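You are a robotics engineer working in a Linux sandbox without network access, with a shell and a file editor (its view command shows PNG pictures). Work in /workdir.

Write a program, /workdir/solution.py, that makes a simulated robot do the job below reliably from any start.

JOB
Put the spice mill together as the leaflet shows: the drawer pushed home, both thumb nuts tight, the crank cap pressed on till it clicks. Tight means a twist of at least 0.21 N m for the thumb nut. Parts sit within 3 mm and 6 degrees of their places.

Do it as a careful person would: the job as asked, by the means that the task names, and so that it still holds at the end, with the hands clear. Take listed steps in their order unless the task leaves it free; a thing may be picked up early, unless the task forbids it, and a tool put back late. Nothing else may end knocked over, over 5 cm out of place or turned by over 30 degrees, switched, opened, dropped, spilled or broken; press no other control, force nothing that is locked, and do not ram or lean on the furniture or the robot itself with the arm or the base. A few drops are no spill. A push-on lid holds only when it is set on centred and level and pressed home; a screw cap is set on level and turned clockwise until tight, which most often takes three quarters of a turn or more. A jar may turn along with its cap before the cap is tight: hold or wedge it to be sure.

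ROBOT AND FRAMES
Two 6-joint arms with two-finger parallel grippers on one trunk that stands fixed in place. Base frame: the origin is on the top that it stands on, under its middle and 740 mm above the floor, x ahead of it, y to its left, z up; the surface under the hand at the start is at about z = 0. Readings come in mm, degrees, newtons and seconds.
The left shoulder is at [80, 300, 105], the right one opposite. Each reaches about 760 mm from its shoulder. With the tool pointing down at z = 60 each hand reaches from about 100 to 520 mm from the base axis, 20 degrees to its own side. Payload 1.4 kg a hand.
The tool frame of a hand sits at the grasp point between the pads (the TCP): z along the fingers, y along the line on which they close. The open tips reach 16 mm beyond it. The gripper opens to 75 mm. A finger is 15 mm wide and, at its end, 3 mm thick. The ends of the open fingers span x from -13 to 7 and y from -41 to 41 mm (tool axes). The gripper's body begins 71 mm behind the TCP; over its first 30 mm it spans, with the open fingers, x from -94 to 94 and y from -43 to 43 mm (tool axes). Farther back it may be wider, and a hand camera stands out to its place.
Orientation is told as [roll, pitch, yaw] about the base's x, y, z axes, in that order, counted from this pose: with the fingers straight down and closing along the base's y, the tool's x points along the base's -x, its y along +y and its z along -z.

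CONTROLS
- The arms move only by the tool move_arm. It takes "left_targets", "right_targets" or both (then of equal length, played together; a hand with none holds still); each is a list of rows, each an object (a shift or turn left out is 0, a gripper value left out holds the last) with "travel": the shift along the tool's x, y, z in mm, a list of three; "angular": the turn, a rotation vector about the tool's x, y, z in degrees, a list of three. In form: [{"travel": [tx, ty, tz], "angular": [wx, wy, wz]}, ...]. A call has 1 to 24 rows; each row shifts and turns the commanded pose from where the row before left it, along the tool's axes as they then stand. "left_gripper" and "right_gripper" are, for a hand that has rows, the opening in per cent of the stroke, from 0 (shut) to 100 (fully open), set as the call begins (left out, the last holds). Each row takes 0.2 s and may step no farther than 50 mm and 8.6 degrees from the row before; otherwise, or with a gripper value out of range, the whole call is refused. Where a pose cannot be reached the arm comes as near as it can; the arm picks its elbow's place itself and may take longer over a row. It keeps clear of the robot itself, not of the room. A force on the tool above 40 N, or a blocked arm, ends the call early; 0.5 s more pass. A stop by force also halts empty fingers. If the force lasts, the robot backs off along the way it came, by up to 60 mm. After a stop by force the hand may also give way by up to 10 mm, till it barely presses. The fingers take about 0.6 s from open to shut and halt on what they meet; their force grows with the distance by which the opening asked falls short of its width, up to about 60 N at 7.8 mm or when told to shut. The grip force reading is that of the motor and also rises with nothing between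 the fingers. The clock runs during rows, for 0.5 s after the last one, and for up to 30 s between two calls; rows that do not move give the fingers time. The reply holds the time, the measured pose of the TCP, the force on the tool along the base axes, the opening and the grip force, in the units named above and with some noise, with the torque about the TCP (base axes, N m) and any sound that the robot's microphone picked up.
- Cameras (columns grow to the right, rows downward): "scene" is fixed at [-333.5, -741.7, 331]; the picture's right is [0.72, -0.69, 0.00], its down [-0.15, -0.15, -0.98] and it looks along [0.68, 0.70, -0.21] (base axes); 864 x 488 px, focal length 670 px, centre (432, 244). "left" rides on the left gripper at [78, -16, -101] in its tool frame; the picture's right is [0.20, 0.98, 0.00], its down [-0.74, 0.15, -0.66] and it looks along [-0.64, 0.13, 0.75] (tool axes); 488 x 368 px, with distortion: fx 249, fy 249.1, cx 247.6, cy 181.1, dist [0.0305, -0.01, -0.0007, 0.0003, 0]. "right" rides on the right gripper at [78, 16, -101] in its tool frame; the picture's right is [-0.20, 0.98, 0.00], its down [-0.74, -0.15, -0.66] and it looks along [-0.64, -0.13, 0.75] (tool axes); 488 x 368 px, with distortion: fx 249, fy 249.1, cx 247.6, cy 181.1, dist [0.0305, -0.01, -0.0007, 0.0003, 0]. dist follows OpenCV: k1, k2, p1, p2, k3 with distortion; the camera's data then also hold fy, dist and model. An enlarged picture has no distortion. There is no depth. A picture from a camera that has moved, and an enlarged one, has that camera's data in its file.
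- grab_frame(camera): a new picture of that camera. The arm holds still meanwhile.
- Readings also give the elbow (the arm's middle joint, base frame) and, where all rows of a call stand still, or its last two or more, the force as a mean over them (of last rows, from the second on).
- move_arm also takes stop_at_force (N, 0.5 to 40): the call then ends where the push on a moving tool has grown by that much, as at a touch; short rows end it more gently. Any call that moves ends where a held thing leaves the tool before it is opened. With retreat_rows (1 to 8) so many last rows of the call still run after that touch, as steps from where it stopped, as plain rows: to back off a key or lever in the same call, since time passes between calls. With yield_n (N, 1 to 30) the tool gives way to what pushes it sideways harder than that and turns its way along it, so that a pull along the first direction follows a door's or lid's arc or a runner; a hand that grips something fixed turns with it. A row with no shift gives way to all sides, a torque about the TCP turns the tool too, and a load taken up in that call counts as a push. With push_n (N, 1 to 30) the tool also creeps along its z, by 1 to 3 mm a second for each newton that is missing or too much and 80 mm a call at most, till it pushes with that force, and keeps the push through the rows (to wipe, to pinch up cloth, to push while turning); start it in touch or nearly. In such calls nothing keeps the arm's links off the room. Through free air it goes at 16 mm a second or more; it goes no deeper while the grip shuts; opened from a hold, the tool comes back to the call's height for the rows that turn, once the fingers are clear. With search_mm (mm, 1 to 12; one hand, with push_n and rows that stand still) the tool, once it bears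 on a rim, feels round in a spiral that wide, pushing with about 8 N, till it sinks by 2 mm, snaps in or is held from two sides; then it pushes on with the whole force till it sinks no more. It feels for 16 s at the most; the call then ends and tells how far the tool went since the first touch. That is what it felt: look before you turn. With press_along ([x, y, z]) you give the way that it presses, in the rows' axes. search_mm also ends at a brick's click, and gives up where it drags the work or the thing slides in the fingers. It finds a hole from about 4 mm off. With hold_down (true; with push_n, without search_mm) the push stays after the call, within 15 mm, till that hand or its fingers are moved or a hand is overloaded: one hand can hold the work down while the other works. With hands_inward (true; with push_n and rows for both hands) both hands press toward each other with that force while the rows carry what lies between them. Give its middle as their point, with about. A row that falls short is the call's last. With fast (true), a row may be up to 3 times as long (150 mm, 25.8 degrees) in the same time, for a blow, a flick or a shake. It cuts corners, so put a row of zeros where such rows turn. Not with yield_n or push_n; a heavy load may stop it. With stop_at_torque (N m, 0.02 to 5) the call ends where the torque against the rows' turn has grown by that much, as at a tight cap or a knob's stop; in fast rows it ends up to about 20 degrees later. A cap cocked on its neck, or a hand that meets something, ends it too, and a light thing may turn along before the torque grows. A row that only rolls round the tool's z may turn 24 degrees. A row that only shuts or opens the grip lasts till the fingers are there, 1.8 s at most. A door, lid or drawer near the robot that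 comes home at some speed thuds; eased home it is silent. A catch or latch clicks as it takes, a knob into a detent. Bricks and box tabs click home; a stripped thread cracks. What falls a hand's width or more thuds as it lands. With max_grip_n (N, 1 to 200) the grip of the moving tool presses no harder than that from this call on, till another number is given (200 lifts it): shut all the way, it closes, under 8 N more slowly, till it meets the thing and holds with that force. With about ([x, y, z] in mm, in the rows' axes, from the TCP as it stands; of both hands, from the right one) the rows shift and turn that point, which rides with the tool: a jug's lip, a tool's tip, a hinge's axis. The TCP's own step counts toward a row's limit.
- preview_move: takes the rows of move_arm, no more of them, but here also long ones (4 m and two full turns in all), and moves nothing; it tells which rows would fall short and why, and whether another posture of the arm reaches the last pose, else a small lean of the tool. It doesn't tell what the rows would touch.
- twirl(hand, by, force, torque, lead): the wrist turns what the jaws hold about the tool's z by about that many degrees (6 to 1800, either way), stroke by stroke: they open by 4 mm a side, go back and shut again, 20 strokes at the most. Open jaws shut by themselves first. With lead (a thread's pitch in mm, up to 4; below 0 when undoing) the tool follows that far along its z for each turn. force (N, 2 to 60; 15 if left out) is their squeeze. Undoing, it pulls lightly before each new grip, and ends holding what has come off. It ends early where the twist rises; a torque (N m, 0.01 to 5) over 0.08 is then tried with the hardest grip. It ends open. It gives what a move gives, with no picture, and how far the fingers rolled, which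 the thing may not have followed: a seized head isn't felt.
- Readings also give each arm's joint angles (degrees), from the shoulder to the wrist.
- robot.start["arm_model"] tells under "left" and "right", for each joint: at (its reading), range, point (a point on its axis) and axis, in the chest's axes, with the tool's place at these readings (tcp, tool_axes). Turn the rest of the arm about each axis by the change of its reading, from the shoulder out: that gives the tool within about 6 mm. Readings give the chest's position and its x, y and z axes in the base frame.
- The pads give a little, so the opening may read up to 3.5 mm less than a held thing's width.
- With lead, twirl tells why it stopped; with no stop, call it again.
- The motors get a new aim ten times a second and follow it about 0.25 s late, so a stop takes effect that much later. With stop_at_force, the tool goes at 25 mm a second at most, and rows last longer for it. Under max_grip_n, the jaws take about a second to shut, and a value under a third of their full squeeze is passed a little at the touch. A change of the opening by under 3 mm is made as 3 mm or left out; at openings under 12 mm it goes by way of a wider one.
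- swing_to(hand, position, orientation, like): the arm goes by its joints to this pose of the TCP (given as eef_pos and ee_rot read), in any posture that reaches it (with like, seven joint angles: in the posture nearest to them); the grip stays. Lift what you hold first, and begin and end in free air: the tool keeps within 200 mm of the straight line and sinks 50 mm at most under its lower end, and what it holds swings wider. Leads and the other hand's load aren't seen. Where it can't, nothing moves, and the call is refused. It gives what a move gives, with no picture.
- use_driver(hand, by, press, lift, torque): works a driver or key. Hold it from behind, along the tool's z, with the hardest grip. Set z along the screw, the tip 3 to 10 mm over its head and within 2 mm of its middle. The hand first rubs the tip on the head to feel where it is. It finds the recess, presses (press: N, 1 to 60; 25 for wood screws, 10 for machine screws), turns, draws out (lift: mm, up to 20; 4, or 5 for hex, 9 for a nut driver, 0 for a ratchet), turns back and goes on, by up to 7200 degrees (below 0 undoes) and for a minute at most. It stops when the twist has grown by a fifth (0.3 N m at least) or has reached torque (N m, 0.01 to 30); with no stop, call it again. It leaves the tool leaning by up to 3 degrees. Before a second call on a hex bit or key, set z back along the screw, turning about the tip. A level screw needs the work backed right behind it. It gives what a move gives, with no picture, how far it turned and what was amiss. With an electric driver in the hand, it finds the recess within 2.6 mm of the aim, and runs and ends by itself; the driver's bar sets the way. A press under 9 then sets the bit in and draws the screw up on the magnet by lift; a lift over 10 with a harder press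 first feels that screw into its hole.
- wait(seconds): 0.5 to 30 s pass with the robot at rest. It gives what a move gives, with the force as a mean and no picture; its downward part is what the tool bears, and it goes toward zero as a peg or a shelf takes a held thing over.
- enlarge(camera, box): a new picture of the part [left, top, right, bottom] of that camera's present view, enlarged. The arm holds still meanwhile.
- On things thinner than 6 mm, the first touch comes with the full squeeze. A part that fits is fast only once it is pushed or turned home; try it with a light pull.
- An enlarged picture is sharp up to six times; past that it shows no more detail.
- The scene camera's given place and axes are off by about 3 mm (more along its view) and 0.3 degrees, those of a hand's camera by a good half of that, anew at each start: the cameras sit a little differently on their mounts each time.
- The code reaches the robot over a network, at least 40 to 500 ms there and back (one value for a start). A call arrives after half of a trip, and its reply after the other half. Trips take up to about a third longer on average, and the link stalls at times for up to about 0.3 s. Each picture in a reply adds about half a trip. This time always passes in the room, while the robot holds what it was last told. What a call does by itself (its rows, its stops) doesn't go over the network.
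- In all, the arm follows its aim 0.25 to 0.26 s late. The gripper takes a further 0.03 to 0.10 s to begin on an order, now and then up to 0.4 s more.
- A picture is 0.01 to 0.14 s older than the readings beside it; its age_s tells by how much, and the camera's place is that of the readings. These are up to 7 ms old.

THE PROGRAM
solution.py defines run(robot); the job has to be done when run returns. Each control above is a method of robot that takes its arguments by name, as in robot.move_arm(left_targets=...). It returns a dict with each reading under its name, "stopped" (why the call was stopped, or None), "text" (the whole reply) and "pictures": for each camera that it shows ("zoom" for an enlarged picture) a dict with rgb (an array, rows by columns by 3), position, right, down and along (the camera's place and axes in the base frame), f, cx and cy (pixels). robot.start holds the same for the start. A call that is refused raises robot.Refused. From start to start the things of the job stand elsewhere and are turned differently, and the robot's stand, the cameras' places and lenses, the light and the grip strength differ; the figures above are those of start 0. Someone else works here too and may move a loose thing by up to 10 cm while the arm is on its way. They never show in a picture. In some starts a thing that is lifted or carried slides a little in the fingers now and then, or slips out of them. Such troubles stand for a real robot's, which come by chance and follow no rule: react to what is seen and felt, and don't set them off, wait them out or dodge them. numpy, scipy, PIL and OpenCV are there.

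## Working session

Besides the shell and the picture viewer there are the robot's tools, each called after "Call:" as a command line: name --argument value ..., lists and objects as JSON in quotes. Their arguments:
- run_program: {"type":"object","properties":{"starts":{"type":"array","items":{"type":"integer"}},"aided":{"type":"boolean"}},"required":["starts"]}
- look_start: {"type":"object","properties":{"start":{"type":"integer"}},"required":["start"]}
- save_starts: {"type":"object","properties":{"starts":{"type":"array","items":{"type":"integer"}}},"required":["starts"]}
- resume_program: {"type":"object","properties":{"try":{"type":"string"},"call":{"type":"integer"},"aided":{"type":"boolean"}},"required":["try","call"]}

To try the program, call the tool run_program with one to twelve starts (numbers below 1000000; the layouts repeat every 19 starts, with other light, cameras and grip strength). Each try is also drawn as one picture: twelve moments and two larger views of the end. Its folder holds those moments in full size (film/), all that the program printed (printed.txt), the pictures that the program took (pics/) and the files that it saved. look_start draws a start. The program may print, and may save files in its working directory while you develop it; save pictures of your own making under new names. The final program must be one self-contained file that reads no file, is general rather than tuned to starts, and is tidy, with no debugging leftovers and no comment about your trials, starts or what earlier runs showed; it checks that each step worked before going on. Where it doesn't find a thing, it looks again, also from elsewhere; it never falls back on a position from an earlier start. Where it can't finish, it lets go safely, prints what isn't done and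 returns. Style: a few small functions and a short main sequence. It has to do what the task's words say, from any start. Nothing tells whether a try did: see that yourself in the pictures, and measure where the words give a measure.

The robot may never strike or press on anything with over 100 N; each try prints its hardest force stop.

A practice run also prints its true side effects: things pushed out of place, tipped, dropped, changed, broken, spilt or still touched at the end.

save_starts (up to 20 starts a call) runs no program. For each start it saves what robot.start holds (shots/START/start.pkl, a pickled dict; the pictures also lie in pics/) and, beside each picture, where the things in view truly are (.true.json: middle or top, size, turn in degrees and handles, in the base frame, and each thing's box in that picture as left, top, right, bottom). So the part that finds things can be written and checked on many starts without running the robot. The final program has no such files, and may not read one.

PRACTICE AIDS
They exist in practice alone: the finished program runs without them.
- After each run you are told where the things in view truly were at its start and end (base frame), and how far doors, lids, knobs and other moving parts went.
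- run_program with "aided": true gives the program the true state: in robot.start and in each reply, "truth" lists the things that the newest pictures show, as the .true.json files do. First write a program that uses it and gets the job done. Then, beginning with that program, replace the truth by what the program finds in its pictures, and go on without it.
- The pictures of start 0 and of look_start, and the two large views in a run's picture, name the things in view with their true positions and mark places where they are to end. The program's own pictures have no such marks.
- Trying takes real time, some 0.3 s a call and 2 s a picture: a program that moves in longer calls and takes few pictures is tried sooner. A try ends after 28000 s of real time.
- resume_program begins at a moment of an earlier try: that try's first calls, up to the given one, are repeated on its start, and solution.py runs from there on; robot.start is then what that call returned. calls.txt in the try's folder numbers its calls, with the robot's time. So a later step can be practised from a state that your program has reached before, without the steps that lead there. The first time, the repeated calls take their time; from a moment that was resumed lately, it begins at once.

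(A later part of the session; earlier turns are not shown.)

```bash
cd /workdir && cat src/30_vision.py src/40_arm.py
```

```text
# ---------------------------------------------------------------- pictures

def camera_pose(picture):
    left, _, right = np.linalg.svd(np.c_[picture["right"], picture["down"], picture["along"]])
    pose = shift(*picture["position"])
    pose[:3, :3] = left @ right
    return pose


class View:
    """A picture without distortion, the pose of its camera, and the hand that blocks part of it."""

    def __init__(self, picture, pose, blockers=()):
        self.pose, self.blockers, self.rgb = pose, list(blockers), picture["rgb"]
        self.focal = np.array([picture["f"], picture.get("fy", picture["f"])])
        self.centre = np.array([picture["cx"], picture["cy"]]) - 0.5
        self.size = np.array(self.rgb.shape[1::-1])
        if "dist" in picture:
            matrix = np.c_[np.diag(self.focal), self.centre].tolist() + [[0, 0, 1]]
            self.rgb = cv2.undistort(self.rgb, np.array(matrix, float), np.array(picture["dist"], float))
        tone = np.log(cv2.GaussianBlur(self.rgb.astype(np.float32), (0, 0), 0.9) + 25)
        self.slopes = [cv2.Scharr(tone, -1, *order) / 32 for order in ((1, 0), (0, 1))]

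    @property
    def eye(self):
        return self.pose[:3, 3]

    def project(self, points):
        local = (points - self.eye) @ self.pose[:3, :3]
        return local[..., :2] / local[..., 2:].clip(1) * self.focal + self.centre

    def rays(self, pixels):
        flat = (pixels - self.centre) / self.focal
        return np.concatenate([flat, np.ones_like(flat[..., :1])], -1) @ self.pose[:3, :3].T

    def holds(self, pixels, border=3):
        return ((pixels > border) & (pixels < self.size - 1 - border)).all(-1)

    def sees(self, points, others=()):
        """Which points lie in the picture and are hidden neither by the hand nor by the others."""
        seen = self.holds(self.project(points))
        for body, grow in [(body, 0.8) for body in self.blockers] + [(body, -0.12) for body in others]:
            if seen.any():
                seen[seen] = ~body.hides(self.eye, points[seen], grow)
        return seen

    def edges(self, shape, pose, others=(), most=700):
        """Indices of the shape's edge points that this view shows."""
        index = shape.outline(apply(inverse(pose), self.eye), most)
        return index[self.sees(apply(pose, shape.points[index]), others)]

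    def lines(self, shape, pose, index):
        """Pixels of these edge points and the directions across their edges."""
        points = apply(pose, shape.points[index])
        pixels = self.project(points)
        along = unit(self.project(points + 0.1 * shape.tangents[index] @ pose[:3, :3].T) - pixels)
        return pixels, along[:, ::-1] * (-1, 1)

    def contrast(self, pixels, across):
        """How much the colour changes across, and not along, each edge at each of its pixels."""
        gx, gy = (cv2.remap(slope, pixels.astype(np.float32), None, cv2.INTER_LINEAR) for slope in self.slopes)
        nx, ny = across.astype(np.float32).T[:, :, None, None]
        return length(gx * nx + gy * ny) - 0.7 * length(gy * nx - gx * ny)

    def snap(self, pixels, across, reach):
        """The nearest clear edge for each pixel, with a weight."""
        steps = np.arange(-int(2 * reach + 2), int(2 * reach + 2) + 1)
        profile = self.contrast(pixels[:, None] + steps[:, None] * across[:, None], across)
        before, here, after = profile[:, :-2], profile[:, 1:-1], profile[:, 2:]
        strength = saturate(here) * ((here > before) & (here >= after) & (here > 0.008))
        best = np.arange(len(pixels)), (strength * np.exp(-0.5 * (steps[1:-1] / reach) ** 2)).argmax(1)
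        bend = np.minimum(before[best] - 2 * here[best] + after[best], -1e-9)
        offset = steps[1:-1][best[1]] + np.clip(0.5 * (before[best] - after[best]) / bend, -1, 1)
        return pixels + offset[:, None] * across, strength[best]


def saturate(contrast):
    contrast = contrast.clip(0)
    return contrast / (contrast + 0.03)


class Fit:
    """Moves bodies, as one, till their edges lie on those in the views.

    It gives the motion, a score from 0 to 1 and the information matrix of the motion about centre.
    spread is the expected shift and turn, and doubt is how far from the model edges are sought, in mm.
    """

    def __init__(self, views, bodies, centre, spread, doubt, others=()):
        prior = np.diag(1 / np.repeat(spread, 6 // len(spread)) ** 2.0)
        found, self.score, self.information = np.zeros(6), 0.0, prior
        widest = doubt * max(view.focal[0] / length(view.eye - centre) for view in views)
        for reach in [*np.geomspace(max(widest, 2), 1, 7), 1]:
            moved = [Body(body.shape, twist(found, centre) @ body.pose) for body in bodies]
            rows = [self.measure(view, body, [b for b in [*moved, *others] if b is not body], centre, reach)
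                    for view in views for body in moved]
            rows = np.concatenate(rows)
            if len(rows) < 12:
                break
            slope, miss, strength = rows[:, :6], rows[:, 6], rows[:, 7]
            for _ in range(4):
                weight = strength / (1 + (miss / (0.6 * reach)) ** 2) ** 2 / 4
                self.information = slope.T @ (slope * weight[:, None]) + prior
                step = -np.linalg.solve(self.information, slope.T @ (weight * miss) + prior @ found)
                found, miss = found + step, miss + slope @ step
            self.score = np.mean(strength * np.exp(-0.5 * miss ** 2))
        self.motion = twist(found, centre)

    @staticmethod
    def measure(view, body, others, centre, reach):
        index = view.edges(body.shape, body.pose, others)
        if not len(index):
            return np.zeros((0, 8))
        points = apply(body.pose, body.shape.points[index])
        pixels, across = view.lines(body.shape, body.pose, index)
        targets, strength = view.snap(pixels, across, reach)
        slope = np.stack([((view.project(points + d) - pixels) * across).sum(1) for d in np.eye(3) / 100], 1) * 100
        return np.c_[slope, np.radians(np.cross(points - centre, slope)), ((pixels - targets) * across).sum(1), strength]


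def slide(view, bodies, reach, others=()):
    """The best score, and its turn about the eye, when the bodies' edges are slid over the picture."""
    lines = [view.lines(body.shape, body.pose, view.edges(
        body.shape, body.pose, [b for b in [*bodies, *others] if b is not body], 400)) for body in bodies]
    pixels, across = (np.concatenate(column) for column in zip(*lines))
    if len(pixels) < 12:
        return 0.0, np.eye(4)
    steps = np.arange(-reach, reach + 1)
    offsets = np.stack(np.meshgrid(steps, steps), -1).reshape(-1, 2)
    scores = saturate(view.contrast(pixels[:, None] + offsets, across)).mean(0)
    scores = cv2.GaussianBlur(scores.reshape(len(steps), -1), (0, 0), 1).ravel()
    middle = pixels.mean(0)
    return scores.max(), swing(view.rays(middle), view.rays(middle + offsets[scores.argmax()]), view.eye)


# ---------------------------------------------------------------- arms

DOWN = turn(Y, 180)
UPPER_ARM, FOREARM, ELBOW_BEND, WRIST = 264.0, 252.24, 13.76, 74.0
FLANGE_TO_TCP = shift(44.0, 0, 166.1)
LIMITS = np.array([(-140, 140), (-52, 116), (30, 173), (-87, 87), (-87, 87), (-117, 117)], float)
REST = np.array([0.0, -38, 102, 58, 0, 0])
FRICTION = np.array([0.33, 0.6, 0.3, 0.45, 0.35, 0.4])
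STIFFNESS = np.array([1.4, 1.4, 1.4, 0.175, 0.175, 0.175])
STROKE = 75.0


def frames(joints):
    """Frames of shoulder, elbow, wrist, flange and tool, from the foot of the arm."""
    q = np.moveaxis(joints, -1, 0)
    shoulder = turn(Z, q[0]) @ shift(20, 0, 105)
    elbow = shoulder @ turn(Y, q[1]) @ shift(z=UPPER_ARM)
    wrist = elbow @ turn(Y, q[2] - ELBOW_BEND) @ shift(z=FOREARM)
    flange = wrist @ turn(Y, q[3] + ELBOW_BEND) @ shift(z=WRIST)
    return shoulder, elbow, wrist, flange, flange @ turn(X, -q[4]) @ turn(Z, -q[5]) @ FLANGE_TO_TCP


def joints_for(tool):
    """The joint angles for a tool pose given from the foot of the arm; nan where there are none."""
    x, y, z = np.moveaxis((tool @ inverse(FLANGE_TO_TCP))[..., :3, 3], -1, 0)
    heading = np.degrees(np.arctan2(y, x))
    axes = turn(Z, -heading) @ tool
    pitch = np.arctan2(axes[..., 0, 2], axes[..., 2, 2]) % (2 * np.pi)
    out, up = np.hypot(x, y) - 20 - WRIST * np.sin(pitch), z - 105 - WRIST * np.cos(pitch)
    cosine = (out ** 2 + up ** 2 - UPPER_ARM ** 2 - FOREARM ** 2) / (2 * UPPER_ARM * FOREARM)
    bend = np.arccos(np.where(abs(cosine) < 1, cosine, np.nan))
    lean = np.arctan2(out, up) - np.arctan2(FOREARM * np.sin(bend), UPPER_ARM + FOREARM * cosine)
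    rest = np.stack([lean, bend, pitch - lean - bend, np.arcsin(axes[..., 1, 2].clip(-1, 1)),
                     -np.arctan2(axes[..., 1, 0], axes[..., 1, 1])], -1)
    return np.concatenate([heading[..., None], np.degrees(rest) + (0, ELBOW_BEND, -ELBOW_BEND, 0, 0)], -1)


def leeway(joints):
    """Degrees to the nearest joint limit; negative out of reach."""
    return np.nan_to_num(np.minimum(joints - LIMITS[:, 0], LIMITS[:, 1] - joints).min(-1), nan=-99)


def sag(joints):
    """How far the links bend beyond the motors under their weight."""
    q = np.radians(np.moveaxis(joints, -1, 0))
    pitch = q[1] + q[2] + q[3]
    hand = 1.44 * np.sin(pitch)
    forearm = hand + 4.85 * np.sin(q[1] + q[2] - np.radians(ELBOW_BEND))
    sideways = np.sin(q[4]) * np.cos(pitch)
    return np.stack([0 * hand, 0.04 * (forearm + 8.2 * np.sin(q[1])), 0.07 * forearm, 0.2 * hand,
                     0.2 * sideways + 0.12 * np.tanh(10 * sideways), 0 * hand], -1)


def strain(joints, point, force):
    """How far the aims of the motors must lead for a force (N) at this point of the tool frame."""
    joints = np.asarray(joints)[..., None, :]
    rates = apply(frames(joints + np.eye(6) / 10)[-1], point) - apply(frames(joints)[-1], point)
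    return np.degrees(rates @ force) / 100 / STIFFNESS


class Arm:
    """One arm: its readings, its calibration, its hand camera and its plain moves."""

    ERROR_SIZES = np.r_[10, 10, 4, 1, 1, 0.1, [2.0] * 6, [1.2] * 3, [0.15] * 3]

    def __init__(self, robot, name):
        self.robot, self.name = robot, name
        side = 1 if name == "left" else -1
        self.foot, self.rest = shift(60, 300 * side, 0), REST + (25 * side, 0, 0, 0, 0, 0)
        self.errors, self.sightings = np.zeros(18), []
        self.leads, self.adrift = np.array([FRICTION, -FRICTION]), False
        self.load, self.in_hand = None, np.eye(4)
        self.note(robot.start)
        self.aim = self.goal = self.motors
        self.lens = robot.start["pictures"][name]
        self.mount = self.given_mount = inverse(self.foot @ frames(self.motors)[-1]) @ camera_pose(self.lens)

    def note(self, reply):
        pose = shift(*reply[self.name + "_eef_pos"])
        pose[:3, :3] = Rotation.from_euler("xyz", reply[self.name + "_ee_rot"], degrees=True).as_matrix()
        self.motors = joints_for(inverse(self.foot) @ pose @ DOWN)
        self.gap, self.reply = reply[self.name + "_finger_gap"], reply
        if self.load:
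            self.load.pose = self.tool @ self.in_hand

    @property
    def joints(self):
        """The motor angles less the play of the first joint."""
        return self.motors - (0.15 * np.tanh(10 * (self.aim[0] - self.motors[0])), 0, 0, 0, 0, 0)

    def links(self, joints, errors=None):
        errors = self.errors if errors is None else errors
        foot = self.foot @ twist(errors[:6])
        return [foot @ frame for frame in frames(joints + errors[6:12] + sag(joints))]

    @property
    def tool(self):
        return self.links(self.joints)[-1]

    def solve(self, tool):
        joints = joints_for(inverse(self.foot @ twist(self.errors[:6])) @ tool) - self.errors[6:12]
        return joints - sag(joints)

    def learn(self):
        """Fits the errors of the arm and of its camera's mount to the measured camera poses."""
        joints, cameras = (np.array(column) for column in zip(*self.sightings))

        def misses(errors):
            expected = self.links(joints, errors)[-1] @ self.given_mount @ twist(errors[12:])
            miss = untwist(inverse(expected) @ cameras) / (0.6, 0.6, 0.6, 0.12, 0.12, 0.12)
            return np.r_[miss.ravel(), errors / self.ERROR_SIZES]
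        self.errors = least_squares(misses, self.errors, loss="soft_l1", f_scale=2, max_nfev=30).x
        self.mount = self.given_mount @ twist(self.errors[12:])

    def hand(self, tool):
        """The fingers and the palm as bodies."""
        fingers = [Body(shape, tool @ shift(y=side * self.gap / 2)) for shape, side in zip(FINGERS, (1, -1))]
        return fingers + [Body(PALM, tool)]

    def bodies(self, joints):
        links = self.links(joints)
        return [Body(shape, frame) for shape, frame in zip(LIMBS, links)] + self.hand(links[-1])

    def picture(self, target=None, radius=0.0):
        """A view from the hand camera: the whole picture, or the part round a target, enlarged."""
        camera = self.tool @ self.mount
        if target is None:
            picture = self.robot.grab_frame(camera=self.name)["pictures"][self.name]
        else:
            lens = self.lens
            size, (x, y, depth) = np.array(lens["rgb"].shape[1::-1]), apply(inverse(camera), target)
            half = size / 2 * np.clip(2 * lens["f"] * radius / max(depth, 1) / size[1], 1 / 6, 0.95)
            middle = np.clip(np.array([x, y]) / max(depth, 1) * lens["f"] + (lens["cx"], lens["cy"]), half, size - half)
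            corners = [int(value) for value in np.r_[middle - half, middle + half]]
            picture = self.robot.enlarge(camera=self.name, box=corners)["pictures"]["zoom"]
        return View(picture, camera, self.hand(self.tool))

    def send(self, aims, opening=None, **options):
        """Commands the joint angles, one row each, after setting the opening (mm)."""
        poses = frames(np.array([self.aim, *aims]))[-1]
        steps = untwist(inverse(poses[:-1]) @ poses[1:])
        rows = [{"travel": step[:3].tolist(), "angular": step[3:].tolist()} for step in steps]
        for first in range(0, len(rows), 24):
            orders = {self.name + "_targets": rows[first:first + 24]}
            if opening is not None and first == 0:
                orders[self.name + "_gripper"] = float(np.clip(100 * opening / STROKE, 0, 100))
            reply = self.robot.move_arm(**orders, **options)
            self.aim = np.array(aims[:first + 24][-1])
            self.note(reply)
            if reply["stopped"] or "out of reach" in reply["text"]:
                self.aim, self.goal, self.adrift = self.motors, self.motors, True
                raise Trouble(f"the {self.name} arm stopped: {reply['stopped'] or 'out of reach'}")

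    def play(self, path, opening=None, push=(0, 0, 0), free=False, **options):
        """Follows the joint angles of the path, with aims that allow for friction, the load and a push (N).

        A move through free air also teaches the arm how far each joint has to be led either way.
        """
        path = np.array(path)
        rising = 0.5 + 0.5 * np.tanh(np.diff([self.joints, *path], axis=0) / 0.1)
        shares = np.stack([rising, 1 - rising], 1)
        aims = path + (shares * self.leads).sum(1)
        if self.load:
            aims += strain(path, apply(self.in_hand, self.load.shape.middle), self.load.weight * UP + push)
        self.goal = path[-1]
        self.send([*np.linspace(self.aim, aims[0], int(abs(aims[0] - self.aim).max() / 3) + 3)[1:-1], *aims],
                  opening, **options)
        if free:
            self.leads = (self.leads + 0.35 * shares[-1] * (self.goal - self.joints).clip(-1, 1)).clip(-1.5, 1.5)

    def glide(self, *waypoints, pace=1.0):
        """Goes through the waypoints on straight lines in joint space."""
        path = [self.goal]
        for goal in waypoints:
            line = np.linspace(path[-1], goal, 41)
            poses = frames(line)[-1]
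            steps = untwist(inverse(poses[:-1]) @ poses[1:])
            rows = 40 * max(length(steps[:, :3]).max() / 33, length(steps[:, 3:]).max() / 6) / pace
            path += list(np.linspace(path[-1], goal, int(rows) + 2)[1:])
        self.play(path[1:], free=not self.adrift)
        if self.adrift:
            self.reset_aim()

    def line(self, *tools, step=10.0, **options):
        """Goes through the poses on straight lines."""
        poses = [self.tool]
        for tool in tools:
            start, way = poses[-1], untwist(inverse(poses[-1]) @ tool)
            rows = int(max(length(way[:3]), 3 * length(way[3:])) / step) + 1
            poses += [start @ twist(way * (k + 1) / rows) for k in range(rows)]
        path = self.solve(np.array(poses[1:]))
        if leeway(path).min() < -1:
            raise Trouble(f"the {self.name} arm cannot reach that far")
        self.play(path, **options)

    def reach(self, tool, tolerance=1.0, tries=3):
        """Goes straight to the pose through free air, and nudges till it is there."""
        for _ in range(tries):
            self.line(tool, free=True)
            if length(untwist(inverse(tool) @ self.tool) * (1, 1, 1, 0.5, 0.5, 0.5)) < tolerance:
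                return

    def reset_aim(self):
        """Commands the aim outright: after a stop it is known only roughly."""
        pose = self.foot @ frames(self.aim)[-1] @ DOWN
        angles = Rotation.from_matrix(pose[:3, :3]).as_euler("xyz", degrees=True)
        self.note(self.robot.swing_to(hand=self.name, position=pose[:3, 3].tolist(), orientation=angles.tolist()))
        self.adrift = False

    def grip(self, opening, **options):
        self.send([self.aim] * 2, opening, **options)
```

```bash
cd /workdir && cat src/45_parts.py src/50_cell.py src/60_calibrate.py
```

```text
# ---------------------------------------------------------------- parts

def pinches(width, z0, z1, place=np.eye(4), merit=0.0):
    """Tool poses that pinch a strip from z0 to z1 of the place's axis, with their widths and merits."""
    pitches = np.arange(0, 181, 6)
    if z1 - z0 > 16:
        heights, spots = np.linspace(z0 + 5, z1 - 6, int((z1 - z0) / 12) + 1)[:, None] + 0 * pitches, shift(3, 0, -5)
    else:
        heights = (z0 + z1) / 2 + np.outer((0, 2, 3.5, 5), 2 * np.cos(np.radians(pitches)).clip(-0.5, 0.5))
        spots = shift([-1.5, 2.5], 0, [-11.5, -6])
    tools = combine(shift(z=heights) @ turn(Y, -pitches), DOWN, turn(Z, [0, 180]), spots)
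    x, _, z = np.moveaxis(apply(inverse(tools), np.arange(z0, z1, 0.5)[:, None] * UP), -1, 0)
    touch = 0.5 * ((x < 4.5) & (x > np.interp(z, FINGER_Z, FINGER_BACK) + 2) & (abs(z) < 14.5)).sum(1)
    tools, touch = place @ tools[touch >= 3], touch[touch >= 3]
    side_view = 1 - abs(tools[:, 2, :3] @ (0.61, 0, -0.79))
    return tools, np.full(len(tools), float(width)), merit + 3 * np.log(touch.clip(0, 14)) + 2 * side_view


class Part(Body):
    """A part of the mill: how it may be held, and where and how it goes on.

    seat is its place in the mill's frame, and it comes there from the direction way. At each of the
    gates, so many mm before its seat, it meets a guide. It may be let go up to drop mm above its seat.
    """

    def __init__(self, name, shape, weight, folds, strips, seat, gates, drop=0, way=UP):
        super().__init__(shape, None)
        self.name, self.seat, self.gates, self.drop, self.way = name, shift(*seat), gates, drop, np.array(way)
        self.weight = weight
        self.spins, self.placed = turn(Z, np.arange(folds) * 360 / folds), False
        self.grasps, self.widths, self.merits = (np.concatenate(column) for column in zip(*strips))


def parts_list():
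    """The parts in the leaflet's order."""
    knob, across = shift(z=25.8) @ turn(Y, -90), turn(Z, 90)
    return [
        Part("drawer", DRAWER, 0.7, 1, [*(pinches(56.4, 8, 35.5, shift(16) @ turn(Z, yaw)) for yaw in (0, 180)),
                                   *(pinches(9.8, 20, 35.5, shift(-0.7, y) @ turn(Z, yaw), -2)
                                     for y, yaw in ((-17, 90), (17, 270))),
                                   *(pinches(17.4, 22, 35, knob @ turn(Z, yaw)) for yaw in (150, 180, 210))],
             (-52, 0, 13), [(87, "mill")], drop=48, way=(-1, 0, 0)),
        Part("bush", BUSH, 0.35, 24, [pinches(24, 8, 17)], (0, 0, 64), [(8, "mill")]),
        Part("shaft", SHAFT, 1.1, 24, [pinches(8, 40, 90)], (0, 0, 67), [(14, "bush")]),
        Part("burr", BURR, 3.5, 2, [pinches(58, 8, 38, turn(Z, yaw)) for yaw in range(0, 180, 15)],
             (0, 0, 72), [(127, None), (103, "mill")], drop=24),
        Part("hopper", HOPPER, 1.3, 24, [pinches(50.6, 8, 48)], (0, 0, 104), [(95, None), (6, "burr")]),
        *(Part("pillar", PILLAR, 0.15, 24, [pinches(16, 10, 66)], (0, y, 80), [(95, "mill")], drop=12) for y in RODS),
        Part("bridge", BRIDGE, 1.4, 2, [pinches(22, 0, 8, shift(y=y) @ across, -abs(y) / 20) for y in (-26, -13, 0, 13)],
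             (0, 0, 152), [(47, "shaft"), (37, None), (30, None), (23, "mill")]),
        *(Part("nut", NUT, 0.4, 24, [pinches(28, 4, 14)], (0, y, 160), [(15, "mill")]) for y in RODS),
        Part("spacer", SPACER, 0.05, 24, [pinches(18, 0, 14)], (0, 0, 160), [(39, "shaft"), (29, None), (22, None)]),
        Part("ring", RING, 0.1, 24, [pinches(34, 0, 9)], (0, 0, 174), [(25, "shaft"), (15, None), (8, None)]),
        Part("crank", CRANK, 0.8, 1, [pinches(22, 0, 8, turn(Z, yaw)) for yaw in (90, 270)], (0, 0, 183), [(16, "shaft"), (6, None)]),
        Part("cap", CAP, 0.05, 24, [pinches(20, 0, 13)], (0, 0, 191), [(8, "shaft")])]


# ---------------------------------------------------------------- keeping clear

def finger_spheres():
    rows = []
    for z in (14.9, 11, 7, 2, -4, -11, -20, -30, -42):
        radius, back = max(1.5, 0.62 * np.interp(z, FINGER_Z, FINGER_THICK)), np.interp(z, FINGER_Z, FINGER_BACK)
        count = int((6 - back) / max(3.5, 1.6 * radius)) + 1
        rows += [(x, radius, z, radius) for x in np.linspace(6 - 0.7 * radius, back + 0.9 * radius, count)]
    return np.array(rows)


FINGER_SPHERES = finger_spheres()
HAND_SPHERES = np.array([
    *FINGER_SPHERES, *(FINGER_SPHERES * (1, -1, 1, 1)),
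    *((x, y, -63.5, 6.5) for x in np.linspace(-91, 2, 9) for y in np.linspace(-39, 39, 8)),
    *((x, y, -82, 19) for x in np.linspace(-80, -9, 4) for y in (-28, 0, 28)),
    *((-44, 0, z, 37) for z in (-105, -130, -155, -180)), (-85, 0, -100, 24)])
JAW_SIDES = np.r_[np.repeat((0.5, -0.5), len(FINGER_SPHERES)), np.zeros(len(HAND_SPHERES) - 2 * len(FINGER_SPHERES))]


def hand_spheres(arm, gaps, cargo):
    """Centres in the tool frame, for each gap, and radii that cover the hand, its camera and its cargo."""
    camera = apply(arm.mount, (0, 0, -10))
    centres = HAND_SPHERES[:, :3] + np.multiply.outer(np.outer(gaps, JAW_SIDES), (0, 1, 0))
    rest = np.r_[np.linspace((-16, 0, -121), camera, 8), cargo]
    return (np.concatenate([centres, np.broadcast_to(rest, (len(gaps), *rest.shape))], 1),
            np.r_[HAND_SPHERES[:, 3], [11] * 7, 23, np.full(len(cargo), 4.0)])


def link_spheres(links):
    """Centres and radii that cover base, upper arm, forearm and wrist."""
    shoulder, elbow, wrist, flange, _ = links
    spots = [(shoulder, (-20, 0, -60), 50), (shoulder, (0, 0, 0), 50),
             *((elbow, (0, 0, z), 40) for z in (-220, -176, -132, -88, -44)), (elbow, (0, 0, 0), 50),
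             *((wrist, (x, 0, z), 38) for x, z in ((-52, -215), (-44, -175), (-33, -130), (-22, -85), (-11, -42))),
             (wrist, (0, 0, 0), 45), (flange, (-66, 0, 0), 46)]
    return np.stack([apply(frame, spot) for frame, spot, _ in spots], -2), np.array([r for *_, r in spots], float)


def clearance(arm, joints, gaps, bodies, cargo=np.zeros((0, 3)), enough=12.0):
    """The room, up to enough mm, that the arm has at each row of joints; negative on a collision."""
    room = np.full(len(joints), -99.0)
    within = leeway(joints) >= 0
    if not within.any():
        return room
    links = arm.links(joints[within])
    centres, radii = hand_spheres(arm, np.broadcast_to(gaps, len(joints))[within], cargo)
    hand, (limbs, limb_radii) = apply(links[-1], centres), link_spheres(links)
    coarse = (radii > 15) | (np.arange(len(radii)) % 9 == 0)
    least = (length(hand[:, coarse, None] - limbs[:, None, :10]) - radii[coarse, None] - limb_radii[:10]).min((1, 2)) - 9
    points, radii = np.concatenate([hand, limbs[:, 4:]], 1), np.r_[radii, limb_radii[4:] + 5]
    least = np.minimum(least, (points[..., 2] - radii).min(1))
    for body in bodies:
        near = (least > -3) & (body.distance(links[-1][:, :3, 3], 0) < 450)
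        if near.any():
            least[near] = np.minimum(least[near], (body.distance(points[near], radii + enough) - radii).min(1))
    room[within] = least.clip(None, enough)
    return room


class Cell:
    """Both arms and all that is known to stand round them."""

    def __init__(self, robot):
        self.arms = [Arm(robot, name) for name in ("left", "right")]
        self.mill, self.backdrop, self.unseen = Body(MILL, None), Body(BACKDROP, None), Body(UNSEEN, np.eye(4))
        self.boards = [Body(BURR_BOARD, None), Body(PARTS_BOARD, None)]
        self.parts = parts_list()

    def other(self, arm):
        return self.arms[arm is self.arms[0]]

    def occluders(self, *without):
        return [body for body in (self.mill, *self.boards, *self.parts) if body.pose is not None and body not in without]

    def things(self, *without):
        keep_out = [body for body in (self.backdrop, self.unseen, Body(STAND, np.eye(4))) if body.pose is not None]
        return self.occluders(*without) + keep_out

    def around(self, arm, *without):
        """All that this arm may run into."""
        other = self.other(arm)
        return self.things(arm.load, *without) + other.bodies(other.joints)

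    def when_alone(self, arm, *without):
        """All that this arm may run into once the other one is parked."""
        other = self.other(arm)
        return self.things(*without) + other.bodies(other.rest)[:2]

    def move_mill(self, motion):
        for body in [self.mill, *(part for part in self.parts if part.placed)]:
            body.pose = motion @ body.pose

    def route(self, arm, goal):
        """Waypoints from the arm's aim to the goal that keep clear of everything."""
        bodies = self.around(arm)
        cargo = apply(arm.in_hand, arm.load.shape.cloud(6)) if arm.load else np.zeros((0, 3))

        def room(joints):
            return clearance(arm, joints, arm.gap, bodies, cargo)

        def is_clear(*waypoints):
            path = np.concatenate([np.linspace(a, b, int(abs(b - a).max() / 2) + 2)
                                   for a, b in zip(waypoints, waypoints[1:])])
            tools = frames(path)[-1][:, :3, 3]
            needed = np.minimum(np.minimum(ends[0] - 1 + length(tools - tools[0]) / 10,
                                           ends[1] - 1 + length(tools - tools[-1]) / 10), 11)
            return all((room(path[k::4]) >= needed[k::4]).all() for k in range(min(4, len(path))))

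        start = arm.goal.clip(*LIMITS.T)
        ends = room(np.array([start, goal])).clip(None, 3)
        if is_clear(start, goal):
            return [goal]
        tucked = [np.r_[end[0], REST[1:4], end[4:]] for end in (start, goal)]
        mix = RANDOM.random((300, 1))
        vias = start * mix + goal * (1 - mix) + RANDOM.normal(size=(300, 6)) * 14 - (0, 14, 6, 0, 0, 0)
        vias = vias[room(vias) > 11]
        vias = vias[np.argsort(abs(vias - start).max(1) + abs(vias - goal).max(1))]
        raised = [end - (0, 12, 4, 4, 0, 0) for end in (start, goal)]
        for waypoints in [*([via] for via in vias[:30:2]), raised, tucked, [raised[0], *tucked, raised[1]],
                          *([raised[0], via, raised[1]] for via in vias[:40]), *([via] for via in vias[30:])]:
            if is_clear(start, *waypoints, goal):
                return [*waypoints, goal]
        raise Trouble(f"the {arm.name} arm finds no clear way")

    def travel(self, arm, goal):
        arm.glide(*self.route(arm, goal), pace=0.8 if arm.load else 1.0)

    def park(self, arm):
        if abs(arm.rest - arm.goal).max() > 1:
            self.travel(arm, arm.rest)

    def viewpoints(self, arm, target, distances, count=6000):
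        """Joint angles and camera places that have the target in the free part of the picture."""
        spread = RANDOM.uniform(-1, 1, (7, count))
        tools = turn(Z, 180 * spread[0]) @ turn(Y, 80 * abs(spread[1])) @ DOWN @ turn(Z, 180 * spread[2])
        sight = unit(np.c_[0.2 * spread[3], -0.38 + 0.1 * spread[4], np.ones(count)])
        spots = apply(arm.mount, sight * np.interp(spread[5], (-1, 1), distances)[:, None])
        tools[:, :3, 3] = target - (tools[:, :3, :3] @ spots[..., None])[..., 0]
        joints = arm.solve(tools)
        within = leeway(joints) > 3
        return joints[within], (tools[within] @ arm.mount)[:, :3, 3]

    def look_from(self, arm, target, distances, merit, spare=10.0, keep_off=()):
        """Takes the arm to the clear viewpoint that has the most merit(directions to the eye)."""
        joints, eyes = self.viewpoints(arm, target, distances)
        order = np.argsort(abs(joints - arm.goal).max(1) / 250 - merit(unit(eyes - target)))
        bodies = self.around(arm)
        for batch in np.array_split(order, len(order) // 40 + 1):
            for i in batch[clearance(arm, joints[batch], arm.gap, [*bodies, *keep_off], enough=spare + 1) > spare]:
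                if not any(body.hides(eyes[i], target[None], 3.0)[0] and body.distance(target[None])[0] > 3
                           for body in bodies + arm.bodies(joints[i])[:3]):
                    try:
                        route = self.route(arm, joints[i])
                    except Trouble:
                        continue
                    return arm.glide(*route)
        raise Trouble(f"the {arm.name} arm finds no place to look from")


# ---------------------------------------------------------------- calibration

def rise(arm):
    """Lifts the hand straight up, tilting it as far as the wrist needs, and shuts the fingers."""
    path = [arm.solve(shift(z=h) @ twist((0, 0, 0, *(-0.3 * h * frames(arm.aim)[0][:3, 1])), arm.tool[:3, 3]) @ arm.tool)
            for h in np.linspace(25, 125, 5)]
    arm.play(path)
    arm.reset_aim()
    arm.grip(0)


def top_view(view, height, low, high, scale):
    """The picture laid on a level plane: its colours, their points, and where the camera sees it."""
    points = np.stack([*np.meshgrid(*(np.arange(a, b, scale) for a, b in zip(low, high)), indexing="ij")], -1)
    points = np.dstack([points, np.full(points.shape[:2], height)])
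    return cv2.remap(view.rgb, view.project(points).astype(np.float32), None, cv2.INTER_LINEAR), points


def sight_mill(view, pose, reach):
    """Fits the mill body in one view from a rough pose. Gives the score and the fitted pose."""
    body = Body(MILL, pose)
    rolls = [twist(np.r_[0, 0, 0, roll * unit(body.middle - view.eye)], view.eye) for roll in (0, -2.5, 2.5, -5, 5)]
    starts = [(*slide(view, [Body(MILL, roll @ pose)], reach), roll) for roll in rolls[:1 if reach < 20 else 5]]
    _, slid, roll = max(starts, key=lambda start: start[0])
    pose = slid @ roll @ pose
    fit = Fit([view], [Body(MILL, pose)], apply(pose, MILL.middle), (15, 4), 5)
    return fit.score, fit.motion @ pose


def mill_guesses(view):
    """Poses of the mill body under the largest green patches of the view."""
    colours, points = top_view(view, DECK, (150, -450), (560, 450), 4)
    red, green, blue = np.moveaxis(colours + 4.0, -1, 0)
    share = cv2.blur(((green > 1.17 * red) & (green > 0.85 * blue) & (blue > 0.9 * red)) * 1.0, (35, 31))
    for _ in range(3):
        best = np.unravel_index(share.argmax(), share.shape)
        if share[best] < 0.3:
            return
        plateau = (share > 0.93 * share[best]) & (length(points - points[best]) < 90)
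        share[length(points - points[best]) < 90] = 0
        yield shift(*points[plateau].mean(0)[:2])


def find_mill(cell):
    for arm, y in [(arm, y) for y in (0, -150, 150) for arm in cell.arms]:
        cell.look_from(arm, np.array([370.0, y, DECK]), (330, 420), lambda way: way[:, 2], spare=25)
        view = arm.picture()
        for guess in mill_guesses(view):
            for yaw in (0, -15, 15, -30, 30):
                score, pose = sight_mill(view, guess @ turn(Z, yaw), 24)
                if score > 0.45:
                    centre = apply(pose, (0, 0, DECK))
                    centre = view.eye + (centre - view.eye) * (DECK - view.eye[2]) / (centre[2] - view.eye[2])
                    cell.mill = Body(MILL, shift(*centre[:2]) @ turn(Z, np.degrees(np.arctan2(pose[1, 0], pose[0, 0]))))
                    cell.backdrop.pose = cell.mill.pose
                    return
    raise Trouble("the mill body is not to be seen")


def calibrate(cell, arm, wanted=8):
    """Learns the arm's errors from views of the mill body out of many directions."""
    middle, ways = apply(cell.mill.pose, (-10, 0, 80)), []

    def novelty(way):
        return np.min([angle_between(way, old) / 40 for old in ways] + [1 + way[:, 2]], 0)

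    for _ in range(2 * wanted):
        known = len(arm.sightings) > 1
        cell.look_from(arm, middle, (230, 330) if known else (290, 380), novelty, spare=12 if known else 25)
        view = arm.picture(middle, 105 if known else 135)
        ways.append(unit(view.eye - middle))
        score, pose = sight_mill(view, cell.mill.pose, 14 if known else 44)
        if score > 0.45:
            arm.sightings.append((arm.joints, cell.mill.pose @ inverse(pose) @ view.pose))
            arm.learn()
        if len(arm.sightings) == wanted:
            return
    raise Trouble(f"the {arm.name} arm could not be calibrated")


def square_up(cell):
    """Moves the mill's pose, and all that is measured from it, till the arms' feet are where they belong."""
    for _ in range(3):
        left, right = (arm.foot[:3, 3] + arm.errors[:3] for arm in cell.arms)
        x, y, _ = (left + right) / 2
        motion = shift(60) @ turn(Z, np.degrees(np.arctan2(*(left - right)[:2]))) @ shift(-x, -y)
        cell.mill.pose = cell.backdrop.pose = motion @ cell.mill.pose
        for arm in cell.arms:
            arm.sightings = [(joints, motion @ camera) for joints, camera in arm.sightings]
            arm.learn()


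def prepare(cell):
    for arm in cell.arms:
        rise(arm)
    find_mill(cell)
    for arm in cell.arms:
        calibrate(cell, arm)
        cell.park(arm)
    square_up(cell)
```

```bash
cd /workdir && cat src/70_plan.py src/80_handle.py
```

```text
# ---------------------------------------------------------------- planning

BACK, LIFT, SLACK, HOVER = shift(z=-45), shift(z=[22, 45]), 14.0, 18.0


def rate(arm, stations, bodies, spare=0.0):
    """How comfortably the arm takes each candidate through the stations (tool poses, gaps); -inf if not."""
    room, margin = np.full((2, len(stations[0][0])), 99.0)
    for tools, _ in stations:
        margin = np.minimum(margin, leeway(arm.solve(tools)) - 2)
    for tools, gaps in stations:
        alive = np.minimum(room, margin) > spare
        room[alive] = np.minimum(room[alive], clearance(arm, arm.solve(tools[alive]), gaps[alive], bodies, enough=4))
    stretch = length(stations[0][0][:, :3, 3] - arm.foot[:3, 3]) / 150
    ratings = 3 * np.sqrt(abs(room - spare)) + margin.clip(0, 15) / 5 - stretch
    return np.where(np.minimum(room, margin) > spare, ratings, -np.inf)


def opened(widths):
    return np.minimum(widths + SLACK, STROKE)


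def rate_picks(cell, arm, part, carry):
    """The rating and the best tool pose of each grasp, for taking the part through the motions of carry."""
    tools, widths = combine(part.pose, part.spins, part.grasps), np.tile(part.widths, len(part.spins))
    stations = [(tools, opened(widths) + 2), (tools, widths + 4), (tools @ shift(z=-20), opened(widths) + 4),
                (tools @ BACK, opened(widths) + 10)]
    ratings = rate(arm, stations, cell.when_alone(arm))
    good = np.isfinite(ratings)
    carried = rate(arm, [(motion @ tools[good], widths[good] + 6) for motion in carry], cell.when_alone(arm, part))
    ratings[good] = np.minimum(ratings[good], carried)
    ratings, tools = ratings.reshape(len(part.spins), -1), tools.reshape(len(part.spins), -1, 4, 4)
    return ratings.max(0) + part.merits, tools[ratings.argmax(0), np.arange(len(part.grasps))]


def on_way(cell, part, distance):
    """The pose of the part so far before its seat."""
    return cell.mill.pose @ part.seat @ shift(*np.multiply.outer(part.way, distance))


def way_in(cell, part, drop):
    """Poses of the part from where its approach begins to where it is let go."""
    first = part.gates[0][0] + HOVER
    return on_way(cell, part, np.linspace(first, drop, int((first - drop) / 30) + 2))


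def rate_placings(cell, arm, part, grasps, widths, spare=0.0):
    """The rating of each grasp for putting the part on, with the best spin of the part and the best drop."""
    drops, widths = np.arange(0, part.drop + 1, 12), np.tile(widths, len(part.spins))
    ratings = []
    for drop in drops:
        way = [combine(pose, part.spins, grasps) for pose in way_in(cell, part, drop)]
        stations = [(way[-1], opened(widths) - 4), *((tools, widths) for tools in way), (way[-1] @ BACK, opened(widths) - 4)]
        ratings.append(rate(arm, stations, cell.when_alone(arm, part), spare) - drop / 8)
    ratings = np.reshape(ratings, (-1, len(grasps)))
    drop, spin = np.divmod(ratings.argmax(0), len(part.spins))
    return ratings.max(0), part.spins[spin], drops[drop]


# ---------------------------------------------------------------- handling

def refit(cell, views, part, spread, doubt, centre=None):
    """Fits a part in the views and gives the score."""
    others = cell.occluders(part)
    fit = Fit(views, [part], part.middle if centre is None else centre, spread, doubt, others)
    note("fit", part.name, fit.score, untwist(shift(*-part.middle) @ fit.motion @ shift(*part.middle)), views=views, part=part, fit=fit, others=others)
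    part.pose = fit.motion @ part.pose
    return fit.score


def sight(cell, arm, part, spread, doubt):
    """Finds the part, within doubt mm of where it should be, in a close-up. Gives the score."""
    view = arm.picture(part.middle, 0.5 * part.shape.size + doubt + 6)
    reach = int(doubt * view.focal[0] / length(part.middle - view.eye))
    slid = slide(view, [part], reach, cell.occluders(part))[1]
    note("slid", apply(slid, part.middle) - part.middle)
    part.pose = shift(*apply(slid, part.middle) - part.middle) @ part.pose
    return refit(cell, [view], part, spread, 1.5)


def check_hold(cell, arm):
    """Measures how the part lies in the hand."""
    score = sight(cell, arm, arm.load, (1.5, 3), 4)
    arm.in_hand = inverse(arm.tool) @ arm.load.pose
    return score


def take(cell, arm, part, tool, width):
    """Looks at the part from just behind the grasp and again between the open fingers, and pinches it."""
    grasp = inverse(part.pose) @ tool
    cell.travel(arm, arm.solve(tool @ BACK))
    arm.line(tool @ shift(z=-35), opening=opened(width), free=True)
    sight(cell, arm, part, (2.5, 1.5), 8)
    arm.line(part.pose @ grasp @ shift(z=-25), part.pose @ grasp, free=True)
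    sight(cell, arm, part, (1.5, 1), 2)
    arm.reach(part.pose @ grasp, tries=4)
    note("at grasp", untwist(inverse(part.pose @ grasp) @ arm.tool), inverse(grasp)[:3, 3])
    arm.grip(width - 10)
    note("gripped", arm.gap, width, arm.reply[arm.name + "_finger_force"], untwist(inverse(part.pose @ grasp) @ arm.tool))
    if abs(arm.gap + 1.5 - width) > 4:
        sight(cell, arm, part, (1.5, 1), 2)
        raise Trouble(f"the {part.name} is not between the fingers")
    arm.load, arm.in_hand = part, inverse(arm.tool) @ part.pose
    arm.in_hand[1, 3] = inverse(grasp)[1, 3]


def pick(cell, part):
    options = []
    for arm in cell.arms:
        ratings, tools = rate_picks(cell, arm, part, LIFT)
        good = np.isfinite(ratings)
        if good.any():
            ratings[good] += rate_placings(cell, arm, part, part.grasps[good], part.widths[good])[0]
            best = ratings.argmax()
            options.append((ratings[best], arm, tools[best], part.widths[best]))
    rating, arm, tool, width = max(options, key=lambda option: option[0])
    note("pick", part.name, arm.name, rating, tool[:3, 2], tool[2, 0])
    if not np.isfinite(rating):
        raise Trouble("no direct way")
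    cell.park(cell.other(arm))
    take(cell, arm, part, tool, width)
    arm.line(LIFT[-1] @ arm.tool)
    check_hold(cell, arm)
    per = strain(arm.goal, apply(arm.in_hand, part.shape.middle), UP)
    note("weight", part.name, part.weight + per @ (arm.goal - arm.joints) / (per @ per), arm.goal - arm.joints)
    return arm


def nose(cell, part, distance):
    """Where the leading end of the part is, so far before its seat."""
    return apply(on_way(cell, part, distance), part.shape.high * (part.way < 0))


def watch(cell, arm, target, tools):
    """Brings the other hand's camera to where it sees the target from the side, across this hand's view."""
    own = unit((arm.tool @ arm.mount)[:3, 3] - target)
    keep_off = [body for tool in tools for body in arm.bodies(arm.solve(tool))[2:]]
    cell.look_from(cell.other(arm), target, (150, 240), lambda way: -abs(way @ own) - abs(way[:, 2] - 0.3), keep_off=keep_off)


def mill_views(cell, target):
    """Views of the target from both hands, each set right by the mill, whose pose is brought up to date."""
    views = [arm.picture(target, 62) for arm in cell.arms]
    fixed = [cell.mill, *(part for part in cell.parts if part.placed and part.name in ("burr", "bridge", "pillar"))]
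    others = cell.occluders(*fixed)
    fit = Fit(views, fixed, target, (2, 2, 0.01, 0.01, 0.01, 1), 3, others)
    note("mill", fit.score, untwist(shift(*-target) @ fit.motion @ shift(*target)))
    cell.move_mill(fit.motion)
    for view in views:
        fit = Fit([view], fixed, target, (1.0, 0.2), 2, others)
        note("anchor", fit.score, untwist(shift(*-target) @ fit.motion @ shift(*target)))
        view.pose = inverse(fit.motion) @ view.pose
    return views


def line_up(cell, arm, distance, guide):
    """Measures the held part and its guide. Gives the guide's offset from where it belongs."""
    part = arm.load
    views = mill_views(cell, nose(cell, part, distance))
    refit(cell, views, part, (2, 2), 3)
    arm.in_hand = inverse(arm.tool) @ part.pose
    if guide is cell.mill:
        return np.eye(4)
    refit(cell, views, guide, (0.5, 1), 2, guide.pose[:3, 3])
    target = nose(cell, part, distance)
    return shift(*(apply(guide.pose, (0, 0, target[2] - guide.pose[2, 3])) - target)[:2])


def thread(cell, arm, spin, distance, guide):
    """Passes the held part over a guide: it lines up, if the guide is named, and hops about till it sinks."""
    part, offset, lead = arm.load, np.eye(4), arm.load.shape.high * (arm.load.way < 0)
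    across = cell.mill.pose[:3, :3] @ swing(UP, part.way)[:3, :2]

    def tool(before, aside=np.zeros(2)):
        return shift(*across @ aside) @ offset @ on_way(cell, part, distance + before) @ spin @ inverse(arm.in_hand)

    def miss():
        return apply(inverse(offset @ on_way(cell, part, distance)) @ part.pose, lead) - lead

    if miss() @ part.way < -2.5:
        return
    for hop in range(15):
        aside = 0.9 * np.sqrt(hop % 5 + hop // 5) * np.array([np.cos(2.4 * hop), np.sin(2.4 * hop)])
        if guide and hop % 5 == 0:
            arm.line(tool(6))
            offset = line_up(cell, arm, distance, guide)
            note("miss", miss(), offset[:2, 3], untwist(inverse(on_way(cell, part, 0) @ spin) @ part.pose)[3:])
            for _ in range(4):
                arm.line(tool(2.5), free=True)
                if length(np.cross(miss(), part.way)) < 0.8:
                    break
            note("lined", miss())
        arm.line(tool(2, aside), tool(-min(5.5, distance + 2), aside), step=2.5 if guide or hop else 6)
        note("hop", hop, distance, miss(), arm.reply[arm.name + "_force"])
        if miss() @ part.way < -2.5:
            return
    raise Trouble(f"the {part.name} does not go on")


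def let_go(arm):
    arm.load = None
    arm.play([arm.joints] * 2, min(arm.gap + 11, STROKE))
    arm.line(arm.tool @ BACK, step=15)


def put_on(cell, arm):
    part = arm.load
    rating, spin, drop = (column[0] for column in rate_placings(cell, arm, part, inverse(arm.in_hand)[None], [arm.gap + 1.5], -1.5))
    note("place", rating, drop)
    if not np.isfinite(rating):
        raise Trouble("cannot place")
    way = way_in(cell, part, drop) @ spin @ inverse(arm.in_hand)
    cell.travel(arm, arm.solve(way[0]))
    watch(cell, arm, nose(cell, part, max(distance for distance, name in part.gates if name)), [*way, way[-1] @ BACK])
    guides = {"mill": cell.mill, **{other.name: other for other in cell.parts}}
    for distance, name in part.gates:
        thread(cell, arm, spin, distance, guides.get(name))
    arm.line(on_way(cell, part, drop) @ spin @ inverse(arm.in_hand), step=6, push=-0.8 * part.way)
    note("seated", untwist(inverse(on_way(cell, part, 0) @ spin) @ part.pose), arm.reply[arm.name + "_force"])
    let_go(arm)
    part.pose = on_way(cell, part, drop * (part.way[2] == 0)) @ spin
    score = refit(cell, mill_views(cell, part.middle), part, (1.5, 1.5), 3)
    note("result", untwist(inverse(on_way(cell, part, 0) @ spin) @ part.pose))
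    if score < 0.3:
        raise Trouble("not seen in place")
    if distance_to_go(cell, part) > 2 and part.name == "drawer":
        push_home(cell, part)
    part.placed, part.pose = True, on_way(cell, part, 0)


def distance_to_go(cell, part):
    return (inverse(on_way(cell, part, 0)) @ part.pose)[:3, 3] @ part.way


def shove(cell, part, carry):
    """Pinches a part that is on the mill, takes it through the motions and lets it go."""
    options = [(*rate_picks(cell, arm, part, carry), arm) for arm in cell.arms]
    ratings, tools, arm = max(options, key=lambda option: option[0].max())
    note("shove", part.name, arm.name, ratings.max(), tools[ratings.argmax()][:3, 2])
    if not np.isfinite(ratings.max()):
        raise Trouble(f"no hand can get at the {part.name}")
    cell.park(cell.other(arm))
    take(cell, arm, part, tools[ratings.argmax()], part.widths[ratings.argmax()])
    arm.line(*carry @ arm.tool, step=8)
    note("shoved", untwist(inverse(on_way(cell, part, 0)) @ part.pose), arm.reply[arm.name + "_force"])
    let_go(arm)
    return arm


def push_home(cell, part):
    way = cell.mill.pose[:3, :3] @ part.way
    arm = shove(cell, part, shift(*np.outer(-way, np.linspace(0, distance_to_go(cell, part) + 2.5, 3)[1:])))
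    sight(cell, arm, part, (2, 1), 4)
    note("result", untwist(inverse(on_way(cell, part, 0)) @ part.pose))
```

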